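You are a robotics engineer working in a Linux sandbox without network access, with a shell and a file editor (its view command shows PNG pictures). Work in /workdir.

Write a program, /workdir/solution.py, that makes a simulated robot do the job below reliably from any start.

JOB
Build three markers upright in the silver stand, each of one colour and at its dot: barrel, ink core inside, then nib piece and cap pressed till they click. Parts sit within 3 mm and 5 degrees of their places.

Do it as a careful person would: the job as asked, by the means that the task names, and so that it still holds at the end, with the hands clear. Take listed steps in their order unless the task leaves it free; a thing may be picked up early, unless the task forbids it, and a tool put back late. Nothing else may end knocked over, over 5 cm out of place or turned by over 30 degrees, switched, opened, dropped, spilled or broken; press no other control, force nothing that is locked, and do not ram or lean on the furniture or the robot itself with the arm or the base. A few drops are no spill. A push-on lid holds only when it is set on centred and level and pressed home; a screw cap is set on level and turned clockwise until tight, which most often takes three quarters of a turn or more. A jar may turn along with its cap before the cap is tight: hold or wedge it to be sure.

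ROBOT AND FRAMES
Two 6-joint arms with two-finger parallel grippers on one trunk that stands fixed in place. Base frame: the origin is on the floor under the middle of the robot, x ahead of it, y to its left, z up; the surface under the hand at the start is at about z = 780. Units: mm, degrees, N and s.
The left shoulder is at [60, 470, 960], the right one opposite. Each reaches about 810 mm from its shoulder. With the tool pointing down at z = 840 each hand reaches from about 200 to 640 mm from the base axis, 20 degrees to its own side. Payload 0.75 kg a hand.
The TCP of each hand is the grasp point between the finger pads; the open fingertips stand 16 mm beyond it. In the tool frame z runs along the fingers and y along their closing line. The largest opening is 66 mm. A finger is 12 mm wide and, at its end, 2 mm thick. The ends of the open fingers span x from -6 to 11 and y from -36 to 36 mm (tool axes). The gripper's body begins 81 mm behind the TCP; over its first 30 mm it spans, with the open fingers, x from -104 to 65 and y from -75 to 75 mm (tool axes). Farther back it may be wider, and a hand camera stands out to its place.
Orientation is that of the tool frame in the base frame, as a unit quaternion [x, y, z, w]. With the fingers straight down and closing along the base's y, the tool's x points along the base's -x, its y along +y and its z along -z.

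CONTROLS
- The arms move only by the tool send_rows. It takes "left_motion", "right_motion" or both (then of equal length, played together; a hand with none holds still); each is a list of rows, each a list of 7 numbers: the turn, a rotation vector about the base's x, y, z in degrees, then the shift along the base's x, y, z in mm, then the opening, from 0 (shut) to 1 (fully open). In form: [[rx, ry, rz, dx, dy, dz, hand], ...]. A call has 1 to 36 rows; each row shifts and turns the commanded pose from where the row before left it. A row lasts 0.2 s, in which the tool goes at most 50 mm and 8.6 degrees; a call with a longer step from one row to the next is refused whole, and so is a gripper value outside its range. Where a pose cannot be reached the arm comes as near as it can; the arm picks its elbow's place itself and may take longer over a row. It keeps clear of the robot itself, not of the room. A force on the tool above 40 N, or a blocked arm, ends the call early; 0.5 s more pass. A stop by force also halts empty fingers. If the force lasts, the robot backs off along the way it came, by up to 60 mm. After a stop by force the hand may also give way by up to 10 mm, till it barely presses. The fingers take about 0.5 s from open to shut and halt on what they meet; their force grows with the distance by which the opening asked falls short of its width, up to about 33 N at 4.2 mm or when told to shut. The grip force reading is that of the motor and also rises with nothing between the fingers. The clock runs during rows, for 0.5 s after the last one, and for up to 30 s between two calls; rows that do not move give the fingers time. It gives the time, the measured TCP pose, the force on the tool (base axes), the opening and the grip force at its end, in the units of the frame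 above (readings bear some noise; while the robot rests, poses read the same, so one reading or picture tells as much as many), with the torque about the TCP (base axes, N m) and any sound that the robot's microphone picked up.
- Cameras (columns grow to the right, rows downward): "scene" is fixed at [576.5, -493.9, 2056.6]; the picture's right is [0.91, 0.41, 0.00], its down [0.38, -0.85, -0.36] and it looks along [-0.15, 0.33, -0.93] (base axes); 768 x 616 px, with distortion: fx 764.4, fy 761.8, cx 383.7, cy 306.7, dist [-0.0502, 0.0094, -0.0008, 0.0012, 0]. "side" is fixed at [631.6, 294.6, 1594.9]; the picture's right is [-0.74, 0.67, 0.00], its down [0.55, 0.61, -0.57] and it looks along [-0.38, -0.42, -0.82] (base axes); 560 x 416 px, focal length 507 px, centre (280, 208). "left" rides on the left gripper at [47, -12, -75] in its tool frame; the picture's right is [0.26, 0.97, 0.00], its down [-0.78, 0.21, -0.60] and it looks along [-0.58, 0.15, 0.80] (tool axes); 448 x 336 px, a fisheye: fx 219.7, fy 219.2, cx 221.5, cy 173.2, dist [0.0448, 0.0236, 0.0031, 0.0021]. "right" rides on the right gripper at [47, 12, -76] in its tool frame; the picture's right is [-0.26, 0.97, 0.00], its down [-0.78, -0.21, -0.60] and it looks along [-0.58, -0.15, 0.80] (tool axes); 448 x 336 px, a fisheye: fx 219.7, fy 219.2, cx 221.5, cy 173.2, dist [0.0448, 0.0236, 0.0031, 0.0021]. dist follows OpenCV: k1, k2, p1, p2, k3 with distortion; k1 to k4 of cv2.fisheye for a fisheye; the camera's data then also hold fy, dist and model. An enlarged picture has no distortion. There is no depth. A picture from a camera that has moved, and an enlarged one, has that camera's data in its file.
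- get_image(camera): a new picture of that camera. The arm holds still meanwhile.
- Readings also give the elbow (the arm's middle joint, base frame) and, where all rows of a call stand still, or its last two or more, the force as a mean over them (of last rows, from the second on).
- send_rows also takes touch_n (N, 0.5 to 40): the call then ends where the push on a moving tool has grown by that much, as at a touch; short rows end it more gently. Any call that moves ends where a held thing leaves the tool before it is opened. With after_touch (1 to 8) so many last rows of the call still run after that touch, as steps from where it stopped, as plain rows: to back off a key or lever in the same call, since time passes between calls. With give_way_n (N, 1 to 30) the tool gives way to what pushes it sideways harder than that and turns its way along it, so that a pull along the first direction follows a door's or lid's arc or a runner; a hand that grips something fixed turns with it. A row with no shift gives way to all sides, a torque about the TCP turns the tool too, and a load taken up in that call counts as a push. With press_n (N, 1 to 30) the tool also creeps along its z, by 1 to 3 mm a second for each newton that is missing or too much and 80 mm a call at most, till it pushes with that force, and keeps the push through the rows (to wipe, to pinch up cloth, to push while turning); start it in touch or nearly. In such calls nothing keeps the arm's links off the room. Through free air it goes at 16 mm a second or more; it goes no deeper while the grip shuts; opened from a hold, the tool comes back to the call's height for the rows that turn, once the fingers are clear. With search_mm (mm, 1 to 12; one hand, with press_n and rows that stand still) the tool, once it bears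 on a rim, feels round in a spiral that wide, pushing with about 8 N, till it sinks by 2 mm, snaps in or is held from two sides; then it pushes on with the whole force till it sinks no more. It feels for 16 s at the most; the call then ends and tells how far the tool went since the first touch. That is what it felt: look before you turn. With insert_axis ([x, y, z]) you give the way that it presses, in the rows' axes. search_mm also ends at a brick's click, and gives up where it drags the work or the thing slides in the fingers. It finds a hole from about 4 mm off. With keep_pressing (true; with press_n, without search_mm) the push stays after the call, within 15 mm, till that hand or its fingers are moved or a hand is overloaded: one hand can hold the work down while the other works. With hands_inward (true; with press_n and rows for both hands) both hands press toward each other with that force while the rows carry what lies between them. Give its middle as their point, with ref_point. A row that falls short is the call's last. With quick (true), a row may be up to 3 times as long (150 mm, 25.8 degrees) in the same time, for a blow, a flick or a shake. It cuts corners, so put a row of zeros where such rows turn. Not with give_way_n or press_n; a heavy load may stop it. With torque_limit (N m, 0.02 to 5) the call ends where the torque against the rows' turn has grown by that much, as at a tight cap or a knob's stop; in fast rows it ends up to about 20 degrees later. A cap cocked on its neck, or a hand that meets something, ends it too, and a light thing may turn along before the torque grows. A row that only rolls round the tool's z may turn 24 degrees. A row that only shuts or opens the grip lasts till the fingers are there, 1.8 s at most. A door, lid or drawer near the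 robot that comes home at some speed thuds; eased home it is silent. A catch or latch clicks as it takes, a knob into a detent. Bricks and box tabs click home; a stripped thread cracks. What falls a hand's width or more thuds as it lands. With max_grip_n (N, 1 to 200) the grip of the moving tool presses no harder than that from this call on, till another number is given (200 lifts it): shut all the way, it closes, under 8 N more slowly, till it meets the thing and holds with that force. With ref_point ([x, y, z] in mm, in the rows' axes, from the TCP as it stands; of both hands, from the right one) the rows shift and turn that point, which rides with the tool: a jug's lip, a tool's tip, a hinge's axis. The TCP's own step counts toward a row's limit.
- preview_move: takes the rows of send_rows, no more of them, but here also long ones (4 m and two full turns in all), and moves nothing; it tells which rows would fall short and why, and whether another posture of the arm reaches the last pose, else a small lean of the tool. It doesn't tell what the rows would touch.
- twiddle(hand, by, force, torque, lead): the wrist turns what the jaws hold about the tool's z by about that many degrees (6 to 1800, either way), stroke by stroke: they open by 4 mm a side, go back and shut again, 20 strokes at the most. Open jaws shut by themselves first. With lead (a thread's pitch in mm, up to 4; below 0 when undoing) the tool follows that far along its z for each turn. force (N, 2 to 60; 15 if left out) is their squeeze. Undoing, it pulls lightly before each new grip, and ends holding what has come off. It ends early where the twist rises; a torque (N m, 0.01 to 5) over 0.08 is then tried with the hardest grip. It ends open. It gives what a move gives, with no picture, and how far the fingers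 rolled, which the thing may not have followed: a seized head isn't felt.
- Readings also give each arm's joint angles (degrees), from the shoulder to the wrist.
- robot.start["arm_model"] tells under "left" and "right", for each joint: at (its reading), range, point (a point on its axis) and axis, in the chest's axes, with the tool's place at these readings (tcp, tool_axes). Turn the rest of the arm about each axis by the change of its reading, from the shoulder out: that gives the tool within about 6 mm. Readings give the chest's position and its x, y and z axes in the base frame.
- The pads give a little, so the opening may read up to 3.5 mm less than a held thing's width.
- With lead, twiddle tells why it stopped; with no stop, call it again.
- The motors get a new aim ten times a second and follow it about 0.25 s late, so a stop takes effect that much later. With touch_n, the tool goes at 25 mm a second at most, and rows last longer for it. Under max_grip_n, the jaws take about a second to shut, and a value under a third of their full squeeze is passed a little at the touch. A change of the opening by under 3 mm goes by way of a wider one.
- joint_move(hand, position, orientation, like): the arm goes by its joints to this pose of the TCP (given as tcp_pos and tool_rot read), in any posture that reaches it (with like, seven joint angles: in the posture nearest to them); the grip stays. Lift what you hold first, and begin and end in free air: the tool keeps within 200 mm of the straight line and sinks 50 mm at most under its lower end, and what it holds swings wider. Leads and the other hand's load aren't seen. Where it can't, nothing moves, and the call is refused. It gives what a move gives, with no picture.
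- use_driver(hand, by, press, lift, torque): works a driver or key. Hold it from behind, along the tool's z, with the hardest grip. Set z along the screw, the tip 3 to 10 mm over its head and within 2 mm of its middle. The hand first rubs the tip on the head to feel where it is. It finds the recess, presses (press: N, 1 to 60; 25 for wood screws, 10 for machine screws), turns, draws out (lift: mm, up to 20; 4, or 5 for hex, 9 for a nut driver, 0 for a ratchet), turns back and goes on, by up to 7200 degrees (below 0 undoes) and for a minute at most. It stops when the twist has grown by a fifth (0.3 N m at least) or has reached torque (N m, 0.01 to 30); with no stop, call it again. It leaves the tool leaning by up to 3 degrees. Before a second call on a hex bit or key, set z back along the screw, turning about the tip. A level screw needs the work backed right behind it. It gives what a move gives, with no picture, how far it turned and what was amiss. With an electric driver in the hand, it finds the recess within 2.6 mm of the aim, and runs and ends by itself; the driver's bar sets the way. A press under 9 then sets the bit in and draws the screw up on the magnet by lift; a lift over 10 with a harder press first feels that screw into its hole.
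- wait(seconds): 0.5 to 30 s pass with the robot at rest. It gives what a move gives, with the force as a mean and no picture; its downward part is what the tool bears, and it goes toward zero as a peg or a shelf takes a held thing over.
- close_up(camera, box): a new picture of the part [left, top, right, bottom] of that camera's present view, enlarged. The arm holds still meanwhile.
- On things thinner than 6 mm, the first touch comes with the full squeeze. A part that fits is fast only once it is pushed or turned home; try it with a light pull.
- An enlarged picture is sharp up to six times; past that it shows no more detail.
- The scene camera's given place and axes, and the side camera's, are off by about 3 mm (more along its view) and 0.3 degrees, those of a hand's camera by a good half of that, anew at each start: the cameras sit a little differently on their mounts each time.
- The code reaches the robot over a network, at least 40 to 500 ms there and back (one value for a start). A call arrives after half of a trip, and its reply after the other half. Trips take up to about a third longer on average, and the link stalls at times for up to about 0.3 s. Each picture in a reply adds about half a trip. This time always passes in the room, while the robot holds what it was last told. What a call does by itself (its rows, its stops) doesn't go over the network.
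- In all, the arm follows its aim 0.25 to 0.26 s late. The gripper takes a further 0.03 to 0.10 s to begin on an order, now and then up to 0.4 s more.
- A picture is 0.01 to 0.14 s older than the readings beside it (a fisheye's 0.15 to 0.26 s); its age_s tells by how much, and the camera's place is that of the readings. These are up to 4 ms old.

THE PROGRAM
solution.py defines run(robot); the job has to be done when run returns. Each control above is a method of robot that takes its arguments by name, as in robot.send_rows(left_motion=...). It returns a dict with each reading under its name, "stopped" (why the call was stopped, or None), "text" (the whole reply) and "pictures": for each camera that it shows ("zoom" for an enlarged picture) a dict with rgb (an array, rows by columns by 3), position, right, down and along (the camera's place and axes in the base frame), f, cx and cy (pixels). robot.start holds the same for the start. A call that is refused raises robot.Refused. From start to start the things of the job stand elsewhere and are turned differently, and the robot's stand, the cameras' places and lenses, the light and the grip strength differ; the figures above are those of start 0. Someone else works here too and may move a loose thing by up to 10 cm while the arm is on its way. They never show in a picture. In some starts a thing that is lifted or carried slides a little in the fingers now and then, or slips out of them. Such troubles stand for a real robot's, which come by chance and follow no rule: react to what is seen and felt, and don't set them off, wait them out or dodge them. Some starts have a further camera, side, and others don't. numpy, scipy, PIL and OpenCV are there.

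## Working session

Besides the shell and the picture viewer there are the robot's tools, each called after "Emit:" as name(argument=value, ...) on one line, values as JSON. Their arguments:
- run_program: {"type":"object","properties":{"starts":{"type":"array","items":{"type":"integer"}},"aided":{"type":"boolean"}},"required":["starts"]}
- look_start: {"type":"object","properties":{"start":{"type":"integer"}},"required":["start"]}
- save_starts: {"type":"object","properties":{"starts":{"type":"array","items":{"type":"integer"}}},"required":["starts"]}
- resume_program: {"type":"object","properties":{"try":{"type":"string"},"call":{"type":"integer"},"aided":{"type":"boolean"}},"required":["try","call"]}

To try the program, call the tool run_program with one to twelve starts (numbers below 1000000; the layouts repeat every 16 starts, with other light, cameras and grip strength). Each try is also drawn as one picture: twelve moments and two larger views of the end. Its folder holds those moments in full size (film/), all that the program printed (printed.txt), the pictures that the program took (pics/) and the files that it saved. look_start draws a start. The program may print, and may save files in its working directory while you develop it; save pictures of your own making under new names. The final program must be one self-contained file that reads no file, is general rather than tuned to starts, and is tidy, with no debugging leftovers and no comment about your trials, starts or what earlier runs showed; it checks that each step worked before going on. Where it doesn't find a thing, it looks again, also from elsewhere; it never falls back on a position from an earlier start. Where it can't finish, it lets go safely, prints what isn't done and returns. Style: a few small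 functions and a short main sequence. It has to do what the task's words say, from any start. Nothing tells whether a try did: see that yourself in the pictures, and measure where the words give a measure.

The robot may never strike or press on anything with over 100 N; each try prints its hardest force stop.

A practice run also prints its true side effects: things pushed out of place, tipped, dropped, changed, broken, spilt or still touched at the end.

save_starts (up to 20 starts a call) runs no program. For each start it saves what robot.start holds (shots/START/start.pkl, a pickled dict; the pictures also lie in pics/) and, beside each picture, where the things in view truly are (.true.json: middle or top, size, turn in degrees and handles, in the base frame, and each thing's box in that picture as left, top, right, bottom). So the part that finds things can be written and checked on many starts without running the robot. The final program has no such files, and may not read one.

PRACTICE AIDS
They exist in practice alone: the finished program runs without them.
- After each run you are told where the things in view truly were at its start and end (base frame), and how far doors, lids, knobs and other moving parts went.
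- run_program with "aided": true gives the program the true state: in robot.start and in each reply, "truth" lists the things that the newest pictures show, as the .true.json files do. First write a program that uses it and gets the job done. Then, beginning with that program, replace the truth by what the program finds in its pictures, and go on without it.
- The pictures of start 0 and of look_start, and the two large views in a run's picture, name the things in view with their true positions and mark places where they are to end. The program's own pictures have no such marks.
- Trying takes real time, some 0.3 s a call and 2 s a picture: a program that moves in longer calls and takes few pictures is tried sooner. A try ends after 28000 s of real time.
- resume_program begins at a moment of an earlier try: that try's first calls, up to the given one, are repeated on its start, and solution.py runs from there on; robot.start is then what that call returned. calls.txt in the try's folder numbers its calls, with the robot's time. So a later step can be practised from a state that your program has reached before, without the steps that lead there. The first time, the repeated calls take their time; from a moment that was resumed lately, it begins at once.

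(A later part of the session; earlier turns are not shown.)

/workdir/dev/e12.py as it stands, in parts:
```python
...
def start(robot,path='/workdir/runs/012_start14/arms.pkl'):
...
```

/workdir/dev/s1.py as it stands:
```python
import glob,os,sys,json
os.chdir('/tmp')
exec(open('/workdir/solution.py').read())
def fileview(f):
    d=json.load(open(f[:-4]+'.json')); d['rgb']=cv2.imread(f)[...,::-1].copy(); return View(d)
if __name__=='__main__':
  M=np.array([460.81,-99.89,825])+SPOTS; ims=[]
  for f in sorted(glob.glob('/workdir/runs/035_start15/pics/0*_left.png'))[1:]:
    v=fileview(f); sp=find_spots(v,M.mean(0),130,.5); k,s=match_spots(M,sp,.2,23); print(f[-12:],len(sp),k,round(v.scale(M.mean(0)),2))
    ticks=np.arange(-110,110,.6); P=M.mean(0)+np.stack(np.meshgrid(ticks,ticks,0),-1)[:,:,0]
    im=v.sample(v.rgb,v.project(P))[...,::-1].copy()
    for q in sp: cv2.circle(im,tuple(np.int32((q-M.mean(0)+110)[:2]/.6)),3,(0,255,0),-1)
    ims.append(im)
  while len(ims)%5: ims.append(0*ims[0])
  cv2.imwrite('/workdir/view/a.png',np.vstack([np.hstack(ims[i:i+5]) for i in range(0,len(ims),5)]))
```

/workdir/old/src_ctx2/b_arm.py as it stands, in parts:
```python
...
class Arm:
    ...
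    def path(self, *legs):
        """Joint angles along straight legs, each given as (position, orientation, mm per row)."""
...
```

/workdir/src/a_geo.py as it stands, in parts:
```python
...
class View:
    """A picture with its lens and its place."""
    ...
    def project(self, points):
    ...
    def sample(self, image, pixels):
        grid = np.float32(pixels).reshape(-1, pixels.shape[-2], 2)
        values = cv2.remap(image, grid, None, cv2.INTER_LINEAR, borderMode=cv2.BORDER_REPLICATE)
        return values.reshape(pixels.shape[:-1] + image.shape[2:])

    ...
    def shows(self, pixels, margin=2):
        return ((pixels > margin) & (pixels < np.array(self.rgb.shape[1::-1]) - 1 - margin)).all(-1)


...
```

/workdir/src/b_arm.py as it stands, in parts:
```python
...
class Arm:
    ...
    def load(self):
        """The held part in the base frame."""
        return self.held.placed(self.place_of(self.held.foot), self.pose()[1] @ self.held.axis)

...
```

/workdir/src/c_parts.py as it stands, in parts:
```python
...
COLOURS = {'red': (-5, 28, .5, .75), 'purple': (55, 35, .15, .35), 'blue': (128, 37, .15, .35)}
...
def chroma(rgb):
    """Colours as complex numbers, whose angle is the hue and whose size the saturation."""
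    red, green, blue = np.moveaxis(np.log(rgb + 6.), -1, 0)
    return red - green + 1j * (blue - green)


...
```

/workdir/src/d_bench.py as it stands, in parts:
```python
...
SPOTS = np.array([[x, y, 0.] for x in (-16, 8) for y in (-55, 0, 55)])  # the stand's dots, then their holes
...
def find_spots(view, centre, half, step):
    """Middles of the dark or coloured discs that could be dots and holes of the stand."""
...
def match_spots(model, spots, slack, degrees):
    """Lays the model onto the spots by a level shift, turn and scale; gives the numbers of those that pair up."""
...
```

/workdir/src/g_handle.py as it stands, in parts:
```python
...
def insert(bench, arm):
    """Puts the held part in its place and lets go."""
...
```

View /workdir/view/a.png

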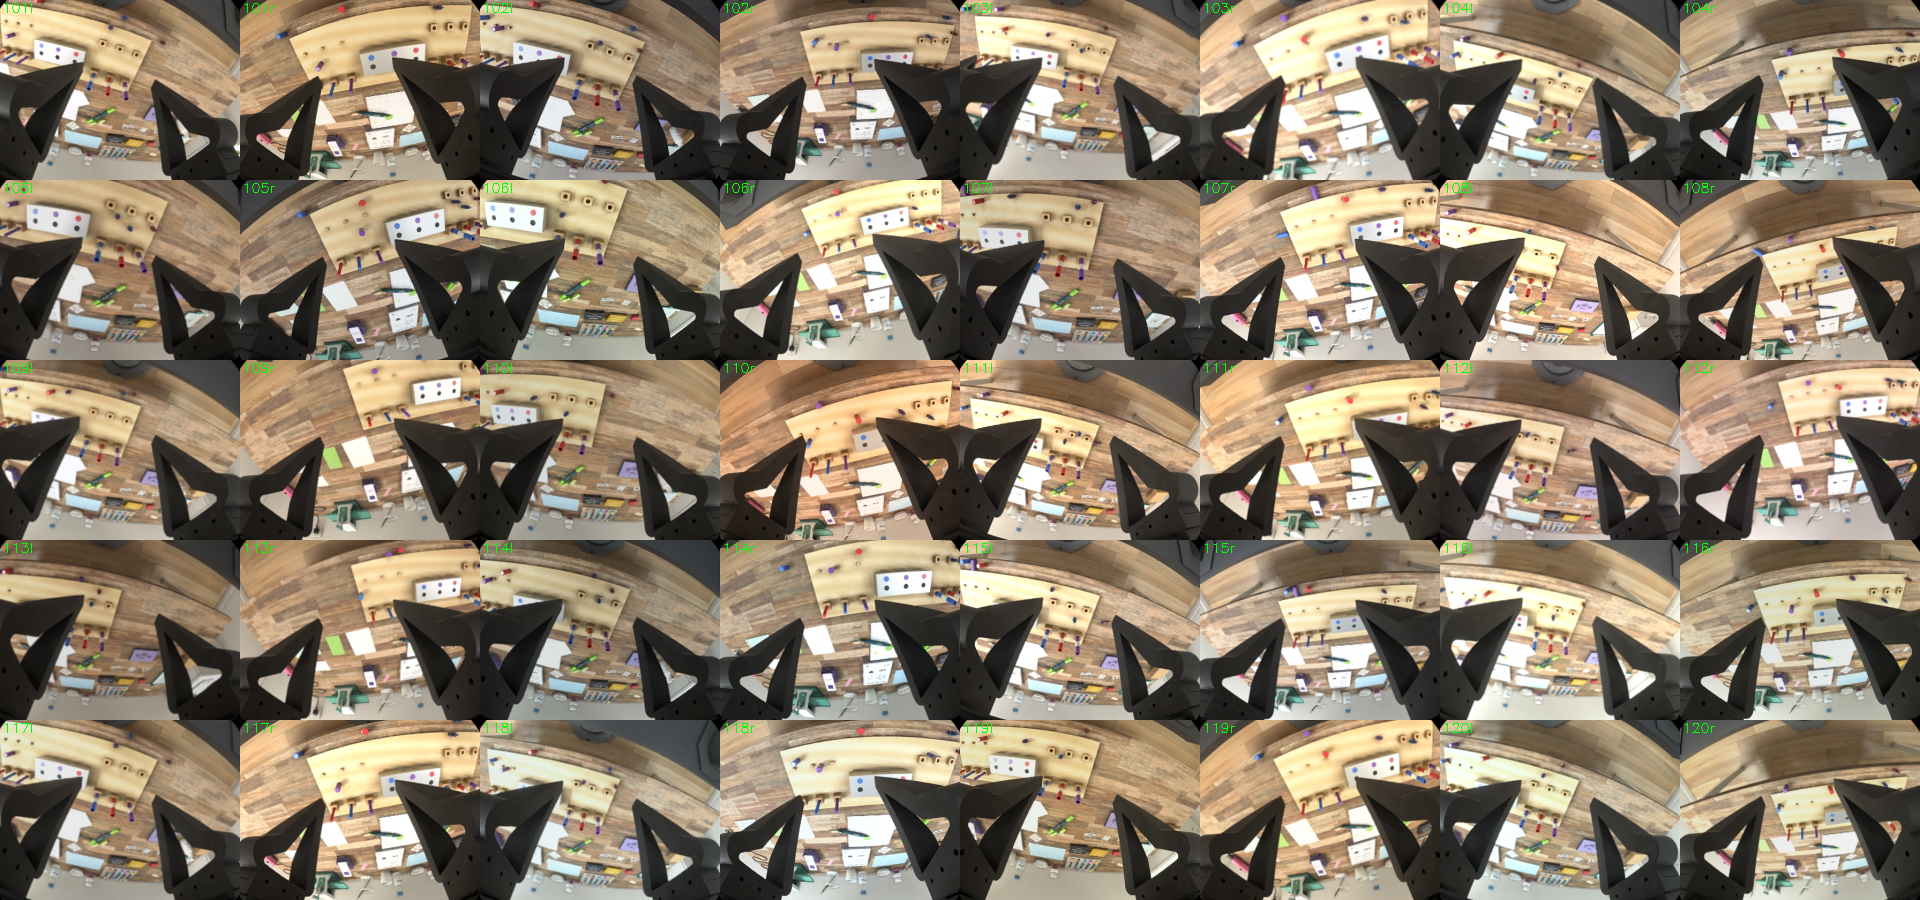

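```bash
cd /workdir; cat > dev/wb.py <<'E'
import sys; sys.path.insert(0,'/workdir/dev')
from s1 import *
rows=[]
for d in sorted(glob.glob('/workdir/shots/*')):
    st=pickle.load(open(d+'/start.pkl','rb'))
    for side in ('left','right','scene'):
        v=View(st['pictures'][side]); t=json.load(open(f'{d}/pics/000_{side}.true.json')); T={x['name']:x for x in (t if isinstance(t,list) else t['things'])}
        rgb=np.float32(v.rgb); tone=chroma(cv2.GaussianBlur(rgb,(0,0),.8)); r=dict(n=os.path.basename(d)+side[0])
        if side!='scene':
            p=np.array(st[side+'_tcp_pos']); R=Rotation.from_quat(st[side+'_tool_rot']).as_matrix()
            m=(rgb.max(2)<100)&(rgb.max(2)>25); m[:170]=0; m[:,110:340]=0; m[:,:20]=0; m[:,-20:]=0; m[300:]=0
            r['finger']=chroma(rgb[m].mean(0)); r['fb']=rgb[m].mean()
        if 'marker stand' in T:
            c=np.r_[T['marker stand']['centre'][:2],825]; sp=find_spots(v,c,130,.7); k,s=match_spots(c+SPOTS,sp,.2,23)
            if len(k)>=5:
                o=(sp[s]-SPOTS[k]).mean(0); px=v.sample(rgb,v.project(o+np.array([[x,y,0] for x in(-16,-4,8,18) for y in(-28,28)]))); r['stand']=chroma(np.median(px,0)); r['sb']=np.median(px)
        for c in COLOURS:
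            vals=[]
            for k in ('marker barrel',):
                if c+' '+k in T and 'box' in T[c+' '+k]:
                    l,t_,rr,b=T[c+' '+k]['box']; z=tone[max(t_-6,0):b+6,max(l-6,0):rr+6].ravel()
                    h=COLOURS[c][0]; pr=(z/np.exp(1j*np.radians(h))); z=z[(np.abs(np.angle(pr,deg=True))<(25 if c=='red' else 40))&(np.abs(z)>(.6 if c=='red' else .25))]
                    if len(z)>25: z=z[np.argsort(-np.abs(z))[:len(z)//2]]; r[c]=np.median(z.real)+1j*np.median(z.imag)
        if 'marker parts board' in T:
            c=np.r_[T['marker parts board']['centre'][:2],791]; P=v.project(c+np.array([[x,y,0] for x in(-80,0,-20) for y in(-230,-190,-140,140,190,230)])); px=v.sample(rgb,P)[v.shows(P)]; px=px[px.max(1)>110]
            if len(px)>3: r['board']=chroma(np.median(px,0)); r['bb']=np.median(px)
        rows.append(r)
for cams in ('lr','s'):
  R_=[r for r in rows if r['n'][-1] in cams]
  for k in ('finger','stand','board','red','purple','blue'):
    z=np.array([r[k] for r in R_ if k in r])
    if len(z)==0: continue
    s=f"{cams} {k:7s} n={len(z)} mean {z.mean():.2f} |{abs(z.mean()):.2f}| ang {np.angle(z.mean(),deg=True):.0f} sd {z.real.std():.3f} {z.imag.std():.3f} u {z.real.min():.2f}..{z.real.max():.2f} v {z.imag.min():.2f}..{z.imag.max():.2f}"
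    for ref in ('finger','stand'):
        w=np.array([r[k]-r[ref] for r in R_ if k in r and ref in r])
        if len(w) and ref!=k: s+=f" | -{ref} {w.mean():.2f} sd {w.real.std():.3f} {w.imag.std():.3f}"
    print(s)
  for k in ('fb','sb','bb'):
    z=[r[k] for r in R_ if k in r]
    if z: print(k,np.percentile(z,[0,10,50,90,100]))
E
python3 dev/wb.py
```

```text
lr finger  n=88 mean 0.06-0.09j |0.11| ang -56 sd 0.034 0.033 u -0.02..0.19 v -0.17..-0.02 | -stand 0.06-0.08j sd 0.020 0.022
lr stand   n=34 mean -0.00-0.01j |0.01| ang -103 sd 0.018 0.020 u -0.04..0.04 v -0.08..0.02 | -finger -0.06+0.08j sd 0.020 0.022
lr board   n=87 mean 0.08-0.24j |0.26| ang -71 sd 0.048 0.046 u -0.02..0.18 v -0.39..-0.07 | -finger 0.02-0.16j sd 0.048 0.039 | -stand 0.10-0.25j sd 0.037 0.028
lr red     n=70 mean 0.98-0.13j |0.99| ang -7 sd 0.055 0.051 u 0.79..1.09 v -0.25..-0.00 | -finger 0.92-0.04j sd 0.045 0.041 | -stand 0.99-0.11j sd 0.055 0.050
lr purple  n=64 mean 0.41+0.50j |0.65| ang 50 sd 0.032 0.052 u 0.34..0.48 v 0.35..0.63 | -finger 0.35+0.59j sd 0.015 0.051 | -stand 0.42+0.52j sd 0.026 0.056
lr blue    n=59 mean -0.28+0.44j |0.53| ang 123 sd 0.058 0.038 u -0.44..-0.16 v 0.36..0.53 | -finger -0.34+0.53j sd 0.055 0.036 | -stand -0.30+0.47j sd 0.062 0.031
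fb [33.53 36.02 40.87 44.97 51.13]
sb [161.82 194.11 241.03 254.76 254.9 ]
bb [155.23 182.29 215.   245.98 254.59]
s stand   n=35 mean 0.00-0.01j |0.01| ang -89 sd 0.035 0.027 u -0.06..0.09 v -0.06..0.04
s board   n=44 mean 0.11-0.25j |0.27| ang -67 sd 0.053 0.047 u -0.00..0.23 v -0.32..-0.08 | -stand 0.10-0.23j sd 0.042 0.039
s red     n=44 mean 0.90-0.15j |0.92| ang -10 sd 0.138 0.066 u 0.70..1.42 v -0.32..-0.02 | -stand 0.90-0.13j sd 0.149 0.058
s purple  n=43 mean 0.36+0.42j |0.56| ang 49 sd 0.053 0.078 u 0.26..0.49 v 0.28..0.59 | -stand 0.36+0.44j sd 0.036 0.086
s blue    n=40 mean -0.21+0.43j |0.48| ang 116 sd 0.093 0.071 u -0.42..-0.08 v 0.31..0.58 | -stand -0.21+0.44j sd 0.085 0.077
sb [172.5  184.73 218.03 245.18 254.88]
bb [171.67 177.26 205.83 240.85 254.32]
```

```bash
cd /workdir && wc -l src/*.py && cat build.sh
```

```text
  196 src/a_geo.py
  203 src/b_arm.py
  224 src/c_parts.py
  162 src/d_bench.py
  123 src/e_plan.py
  153 src/f_survey.py
  274 src/g_handle.py
   67 src/h_job.py
 1402 total
#!/bin/bash
# usage: build.sh [dev files...]
cd /workdir; cat src/[a-z]_*.py "$@" > solution.py; python3 -m py_compile solution.py
```

```bash
cd /workdir && cat src/a_geo.py src/b_arm.py
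```

```text
from collections import namedtuple
from contextlib import suppress
from itertools import combinations, permutations, product

import cv2
import numpy as np
from scipy.optimize import least_squares
from scipy.spatial import KDTree
from scipy.spatial.transform import Rotation

UP = np.array([0., 0., 1.])
TABLE_Z, BOARD_Z, STAND_Z = 780., 791., 825.


class Trouble(Exception):
    """A step did not work."""


# ---------------------------------------------------------------- geometry

def unit(v):
    return v / np.maximum(np.linalg.norm(v, axis=-1, keepdims=True), 1e-9)


def rot(axis, degrees):
    c, s = np.cos(np.radians(degrees)), np.sin(np.radians(degrees))
    return np.array({'x': [[1, 0, 0], [0, c, -s], [0, s, c]],
                     'y': [[c, 0, s], [0, 1, 0], [-s, 0, c]],
                     'z': [[c, -s, 0], [s, c, 0], [0, 0, 1]]}[axis], float)


def spin(vector):
    return Rotation.from_rotvec(vector, degrees=True).as_matrix()


def turn(to, start):
    """Rotation vector, in degrees, that takes one orientation to another."""
    return Rotation.from_matrix(to @ start.T).as_rotvec(degrees=True)


def swing(start, to):
    """The least rotation that takes one direction to another."""
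    return spin(unit(np.cross(start, to)) * np.degrees(np.arccos(np.clip(start @ to, -1, 1))))


def heading(v):
    return np.degrees(np.arctan2(v[1], v[0]))


def tool(yaw, tilt):
    """Tool orientation whose fingers lean from straight down by tilt toward the heading yaw."""
    return rot('z', yaw) @ rot('y', 180 - tilt)


class View:
    """A picture with its lens and its place."""

    def __init__(self, picture):
        self.rgb = picture['rgb']
        self.place = np.array(picture['position'], float)
        self.axes = np.array([picture[k] for k in ('right', 'down', 'along')], float).T
        self.lens = np.array([[picture['f'], 0, picture['cx']],
                              [0, picture.get('fy', picture['f']), picture['cy']], [0, 0, 1]], float)
        self.fisheye = picture.get('model') == 'fisheye'
        self.dist = np.array(picture.get('dist', np.zeros(5)), float)
        self.cache = {}
        self.blinds, self.parts = [], []  # clouds of points that hide things in it, and parts known to be in it

    def project(self, points):
        x, y, z = np.moveaxis((points - self.place) @ self.axes, -1, 0)
        k = self.dist
        if self.fisheye:
            r = np.maximum(np.hypot(x, y), 1e-9)
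            a = np.arctan2(r, z)
            gain = a * np.polyval([*k[::-1], 1], a * a) / r
            x, y = x * gain, y * gain
        else:
            x, y = x / np.maximum(z, 1), y / np.maximum(z, 1)
            r2 = x * x + y * y
            gain = np.polyval([k[4], k[1], k[0], 1], r2)
            x, y = (x * gain + 2 * k[2] * x * y + k[3] * (r2 + 2 * x * x),
                    y * gain + 2 * k[3] * x * y + k[2] * (r2 + 2 * y * y))
        return np.stack([x, y], -1) * np.diag(self.lens)[:2] + self.lens[:2, 2]

    def rays(self, pixels):
        undistort = cv2.fisheye.undistortPoints if self.fisheye else cv2.undistortPoints
        flat = undistort(np.array(pixels, float).reshape(-1, 1, 2), self.lens, self.dist)[:, 0]
        return unit(np.c_[flat, np.ones(len(flat))] @ self.axes.T).reshape(*np.shape(pixels)[:-1], 3)

    def on_plane(self, pixels, z):
        rays = self.rays(pixels)
        return self.place + rays * (z - self.place[2]) / rays[..., 2:]

    def sample(self, image, pixels):
        grid = np.float32(pixels).reshape(-1, pixels.shape[-2], 2)
        values = cv2.remap(image, grid, None, cv2.INTER_LINEAR, borderMode=cv2.BORDER_REPLICATE)
        return values.reshape(pixels.shape[:-1] + image.shape[2:])

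    def scale(self, point):
        """Pixels per mm at the point."""
        return self.lens[0, 0] / np.linalg.norm(point - self.place)

    def shows(self, pixels, margin=2):
        return ((pixels > margin) & (pixels < np.array(self.rgb.shape[1::-1]) - 1 - margin)).all(-1)


# -------------------------------------------------------------- kinematics

SIDES = {'left': -1, 'right': 1}
UPPER_ARM, FOREARM, WRIST = np.array([59.5, 0, 300]), 300., 199.8
REACH = 592  # from the shoulder to the wrist, with the elbow still a little bent
JOINT_RANGE = np.array([[-160, -95, 28, -160, 14, -165], [160, 65, 165, 160, 120, 165]])


def shoulder(side):
    return np.array([60, -470. * SIDES[side], 960])


def chain(side, q):
    """The tool's pose, and the axis and a point of each joint."""
    s = SIDES[side]
    frames = [rot('z', s * q[0])]
    for axis, angle in zip('yyzyz', (q[1], q[2], s * q[3], q[4], s * q[5])):
        frames.append(frames[-1] @ rot(axis, angle))
    elbow = shoulder(side) + frames[1] @ UPPER_ARM
    wrist = elbow + FOREARM * frames[2][:, 2]
    axes = np.array([f[:, 1] if i in (1, 2, 4) else s * f[:, 2] for i, f in enumerate(frames)])
    points = np.array([shoulder(side), shoulder(side), elbow, wrist, wrist, wrist])
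    return wrist + WRIST * frames[5][:, 2], frames[5], axes, points


def forward(side, q):
    return chain(side, q)[:2]


def inverse(side, p, R):
    """Joint angles for a tool pose; beyond reach, for the nearest one of the same height and orientation."""
    s, upper = SIDES[side], np.linalg.norm(UPPER_ARM)
    w = p - WRIST * R[:, 2] - shoulder(side)
    out = min(np.hypot(*w[:2]), np.sqrt(max(REACH ** 2 - w[2] ** 2, 0)))
    bend = np.arccos(np.clip((out ** 2 + w[2] ** 2 - upper ** 2 - FOREARM ** 2) / (2 * upper * FOREARM), -1, 1))
    crook = np.arctan2(UPPER_ARM[0], UPPER_ARM[2])
    lean = np.arctan2(out, w[2]) - np.arctan2(FOREARM * np.sin(bend), upper + FOREARM * np.cos(bend))
    waist, lift, elbow = np.degrees([np.arctan2(w[1], w[0]), lean - crook, bend + crook])
    M = (rot('z', waist) @ rot('y', lift + elbow)).T @ R
    wrist = [s * np.arctan2(M[1, 2], M[0, 2]), np.arccos(np.clip(M[2, 2], -1, 1)), s * np.arctan2(M[2, 1], -M[2, 0])]
    return np.r_[s * waist, lift, elbow, np.degrees(wrist)]


def jacobian(side, q):
    """The tool's shift (mm) and turn (degrees) for a degree of each joint."""
    p, _, axes, points = chain(side, q)
    return np.vstack([np.radians(np.cross(axes, p - points)).T, axes.T])


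def weight_torques(side, q):
    """What the arm's own weight puts on each joint, in N m."""
    _, R, axes, points = chain(side, q)
    links = [((points[0] + points[2]) / 2, 1., 1), ((points[2] + points[3]) / 2, .9, 2),
             (points[3] + R @ [-15, 0, 70], .9, 5)]
    torques = np.zeros(6)
    for centre, mass, joint in links:
        moments = np.cross(centre - points, -9.81e-3 * mass * UP)
        torques += (axes * moments).sum(1) * (np.arange(6) <= joint)
    return torques


# ----------------------------------------------------------------- gripper

# In the tool frame: the middle between the pads, their end, and the open fingers' corners that the camera sees.
PAD, FINGERTIP_Z = np.array([3.5, 0, 8]), 16
CORNERS = np.array([[9.4, 33.1, 15.4], [9.4, -33.1, 15.4]])


def lattice(near, far, counts):
    """Points that fill the solid between two rectangles of the tool frame, each given as z, x0, x1, y0, y1."""
    u, v, w = (a.ravel() for a in np.meshgrid(*(np.linspace(0, 1, n) for n in counts)))
    z, x0, x1, y0, y1 = (near + np.outer(w, np.subtract(far, near))).T
    return np.c_[x0 + u * (x1 - x0), y0 + v * (y1 - y0), z]


FINGER = lattice((16, -2, 10, 0, 3), (-45, -25, 26, 4, 27), (6, 3, 14))
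BODY = np.vstack([lattice((-55, -28, 28, -45, 45), (-75, -28, 28, -45, 45), (5, 7, 2)),
                  lattice((-75, -20, 20, -76, 76), (-101, -20, 20, -76, 76), (4, 14, 3)),
                  lattice((-72, 20, 66, -33, 33), (-95, 20, 66, -33, 33), (5, 7, 3)),
                  lattice((-97, -107, -38, -25, 25), (-140, -107, -38, -25, 25), (7, 5, 4)),
                  lattice((-110, -40, 30, -35, 35), (-230, -40, 30, -35, 35), (6, 6, 8))])


def fingers(gap):
    return [(FINGER + [0, gap / 2, 0]) * [1, sign, 1] for sign in (1, -1)]


def gripper(gap):
    """The whole hand as points of the tool frame."""
    return np.vstack([*fingers(gap), BODY])


# --------------------------------------------------------------------- arm

class Arm:
    """One arm, moved by true poses: it allows for its joints' offsets, sag and friction."""

    # Expected size of the errors: joint offsets, sag per N m, base shift, camera shift, camera turn.
    SPREAD = np.r_[[3] * 6, .01, .3, .3, .5, .5, .01, [4] * 3, [1.5] * 3, [.25] * 3]

    def __init__(self, robot, side):
        self.robot, self.side = robot, side
        self.errors, self.sightings, self.corners = np.zeros(len(self.SPREAD)), [], None
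        self.bias = np.zeros(6)
        self.opening, self.held, self.clicks, self.drift = 66, None, 0, 0
        self.read(robot.start)
        self.aim, self.camera = self.q, self.view(robot.start, side)

    def read(self, reply):
        self.gap, self.push = reply[self.side + '_finger_gap'], reply[self.side + '_wrist_force'][2]
        self.clicks += reply['text'].count('snap') - reply['text'].count('pop')
        self.read_pose = (np.array(reply[self.side + '_tcp_pos'], float),
                          Rotation.from_quat(reply[self.side + '_tool_rot']).as_matrix())
        q = np.delete(reply[self.side + '_joint angles'], 2)
        p, R = forward(self.side, q)
        J = np.vstack([jacobian(self.side, q), 1.5 * np.eye(6)])
        miss = np.r_[self.read_pose[0] - p, turn(self.read_pose[1], R), np.zeros(6)]
        self.q = q + np.linalg.lstsq(J, miss, rcond=None)[0]

    def bend(self, q, errors):
        return errors[:6] + errors[6:12] * weight_torques(self.side, q)

    def pose(self, q=None, errors=None):
        """The tool's true pose."""
        q, errors = self.q if q is None else q, self.errors if errors is None else errors
        p, R = forward(self.side, q + self.bend(q, errors))
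        return p + errors[12:15], R

    def joints(self, p, R):
        """The joint readings at which the tool truly has this pose."""
        q = inverse(self.side, p - self.errors[12:15], R)
        return q - self.bend(q - self.bend(q, self.errors), self.errors)

    def place_of(self, points):
        p, R = self.pose()
        return p + points @ R.T

    def motions(self, point):
        """How a point of the tool frame shifts for a degree of each joint."""
        _, _, axes, points = chain(self.side, self.q + self.bend(self.q, self.errors))
        return np.radians(np.cross(axes, self.place_of(point) - self.errors[12:15] - points))

    def hold(self, part):
        """Notes where the part lies in the hand."""
        p, R = self.pose()
        self.held = part.placed((part.foot - p) @ R, part.axis @ R)

    def load(self):
        """The held part in the base frame."""
        return self.held.placed(self.place_of(self.held.foot), self.pose()[1] @ self.held.axis)

    def view(self, reply, name):
        view, (p, R) = View(reply['pictures'][name]), self.read_pose
        view.q, view.in_tool = self.q, (R.T @ (view.place - p), R.T @ view.axes)
        return self.mount(view, self.errors)

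    def mount(self, view, errors):
        """Puts a picture of the hand's camera where it was truly taken."""
        p, R = self.pose(view.q, errors)
        view.place = p + R @ (view.in_tool[0] + errors[15:18])
        view.axes = R @ spin(errors[18:21]) @ view.in_tool[1]
        return view

    def look(self):
        return self.view(self.robot.get_image(camera=self.side), self.side)

    def pixels(self, points, q):
        """Where the hand's camera would show the points at these joint angles."""
        self.camera.q = q
        return self.mount(self.camera, self.errors).project(points)

    def zoom(self, points, margin):
        """A close-up that shows the points and margin mm around them."""
        pixels = self.pixels(points, self.q)
        size = np.array(self.camera.rgb.shape[1::-1])
        half = np.ptp(pixels, axis=0).max() / 2 + margin * self.camera.scale(points.mean(0))
        half = np.clip(half, size[0] / 12, size[1] / 2)
        middle = np.clip((pixels.min(0) + pixels.max(0)) / 2, half, size - half)
        box = np.r_[middle - half, middle + half].astype(int).tolist()
        view = self.view(self.robot.close_up(camera=self.side, box=box), 'zoom')
        view.place = view.place + self.drift
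        view.blinds = [self.place_of(finger) for finger in fingers(self.gap)]
        view.parts = [self.load()] if self.held else []
        return view

    def calibrate(self):
        def misfit(errors):
            misses = [self.mount(view, errors).project(points) - pixels for view, points, pixels in self.sightings]
            if self.corners is not None:
                p, R = self.pose(self.camera.q, errors)
                misses.append(self.mount(self.camera, errors).project(p + CORNERS @ R.T) - self.corners)
            return np.r_[3.2 * np.vstack(misses).ravel(), errors / self.SPREAD]
        self.errors = least_squares(misfit, self.errors, x_scale=self.SPREAD, loss='soft_l1', f_scale=2).x

    def leads(self, q):
        """How far each joint's aim has to lead to keep it moving forward and backward."""
        load = weight_torques(self.side, q)
        middle = -load * [0, .161, .14, .6, .5, 0]
        friction = np.abs(load) * [0, .139, .11, 0, 0, 0] + [.13, 0, 0, .15, .25, .18]
        return np.array([middle + friction, middle - friction]) + self.bias

    def play(self, aims, rest=1):
        """Sends the rows that take the arm's aim through these joint angles."""
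        rows, self.drift = [], 0
        for aim in aims:
            (p0, R0), (p1, R1) = forward(self.side, self.aim), forward(self.side, aim)
            row = np.r_[turn(R1, R0), p1 - p0]
            count = int(max(np.linalg.norm(row[:3]) / 8.4, np.linalg.norm(row[3:]) / 48)) + 1
            rows += [[*(row / count).tolist(), self.opening / 66]] * count
            self.aim = aim
        rows += [[0.] * 6 + [self.opening / 66]] * rest
        for i in range(0, len(rows), 36):
            reply = self.robot.send_rows(**{self.side + '_motion': rows[i:i + 36]})
            self.read(reply)
            if reply['stopped']:
                self.resync()
                raise Trouble(reply['stopped'])

    def resync(self):
        """Sets the arm's aim to where the arm is."""
        self.bias = np.zeros(6)
        self.aim = self.q + self.leads(self.q).mean(0)
        p, R = forward(self.side, self.aim)
        with suppress(self.robot.Refused):
            self.read(self.robot.joint_move(hand=self.side, position=p.tolist(),
                                            orientation=Rotation.from_matrix(R).as_quat().tolist(),
                                            like=np.insert(self.q, 2, 0).tolist()))

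    def grip(self, width):
        self.opening = width
        self.play([], rest=3)

    def follow(self, path, free=True):
        """Moves through a path of joint angles, leading each joint by its friction, and lets the joints rest.

        From a move through free air it learns by how much the joints tend to miss.
        """
        q = self.q
        lead, aims = self.leads(q).mean(0), []
        for goal in path:
            moves = np.abs(goal - q) * min(len(path), 4) > [.01, .03, .03, .05, .05, .2]
            wanted = np.where(moves, np.where(goal > q, *self.leads(goal)), lead)
            if np.abs(wanted - lead).max() > .6:
                aims.append(q + lead + .85 * (wanted - lead))
            lead, q = wanted, goal
            aims.append(q + lead)
        self.play(aims + [aims[-1]] * 2 + [q + self.leads(q).mean(0)], rest=0)
        if free:
            self.bias = self.bias + .25 * np.clip(q - self.q, -.8, .8)

    def nudge(self, step):
        """A small step of some joints; they back off first, since they would stick if they started from rest."""
        back = self.q - np.sign(step) * np.maximum([.18, 0, .4, .4, .4, .4] - np.abs(step) / 2, 0)
        self.follow([back, back, (back + self.q + step) / 2, self.q + step])

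    def straight(self, start, end, speed):
        """Joint angles along the line between two poses, at speed mm a row."""
        shift, twist = end[0] - start[0], turn(end[1], start[1])
        count = int(max(np.linalg.norm(shift) / speed, np.linalg.norm(twist) / min(7, speed))) + 1
        return [self.joints(start[0] + share * shift, spin(share * twist) @ start[1])
                for share in np.arange(1, count + 1) / count]

    def move(self, p, R, speed, free=True):
        self.follow(self.straight(self.pose(), (p, R), speed), free)

    def rise(self, height, speed=5):
        p, R = self.pose()
        self.move(p + height * UP, R, speed, free=False)

    def lowest(self, p, R):
        """The height of the lowest point of the hand and of what it holds."""
        points = gripper(self.opening)
        if self.held:
            points = np.vstack([points, self.held.ends() - self.held.radius * R[2]])
        return p[2] + (points @ R[2]).min()

    def travel(self, p, R, ceiling):
        """Goes straight up till all of the hand is above the ceiling, across, and straight down to the pose."""
        here = self.pose()
        start, end = ((a + max(0, ceiling - self.lowest(a, b)) * UP, b) for a, b in (here, (p, R)))
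        up, goal = self.straight(here, start, 15), self.joints(*end)
        across = np.linspace(up[-1], goal, int(np.abs((goal - up[-1]) / [4, 4, 5, 7, 7, 7]).max()) + 2)
        for q in across[1:-1]:
            pose = self.pose(q)
            lever = np.hypot(*(pose[0] - shoulder(self.side))[:2])
            q[1] -= np.degrees(max(0, ceiling - self.lowest(*pose)) / lever)
        self.follow([*up, *across, goal, *self.straight(end, (p, R), 15)])

    def park(self, ceiling):
        s = SIDES[self.side]
        place = np.array([280, -600 * s, 1080])
        if np.linalg.norm(self.pose()[0] - place) > 40:
            self.travel(place, tool(-30 * s, 0), ceiling)
```

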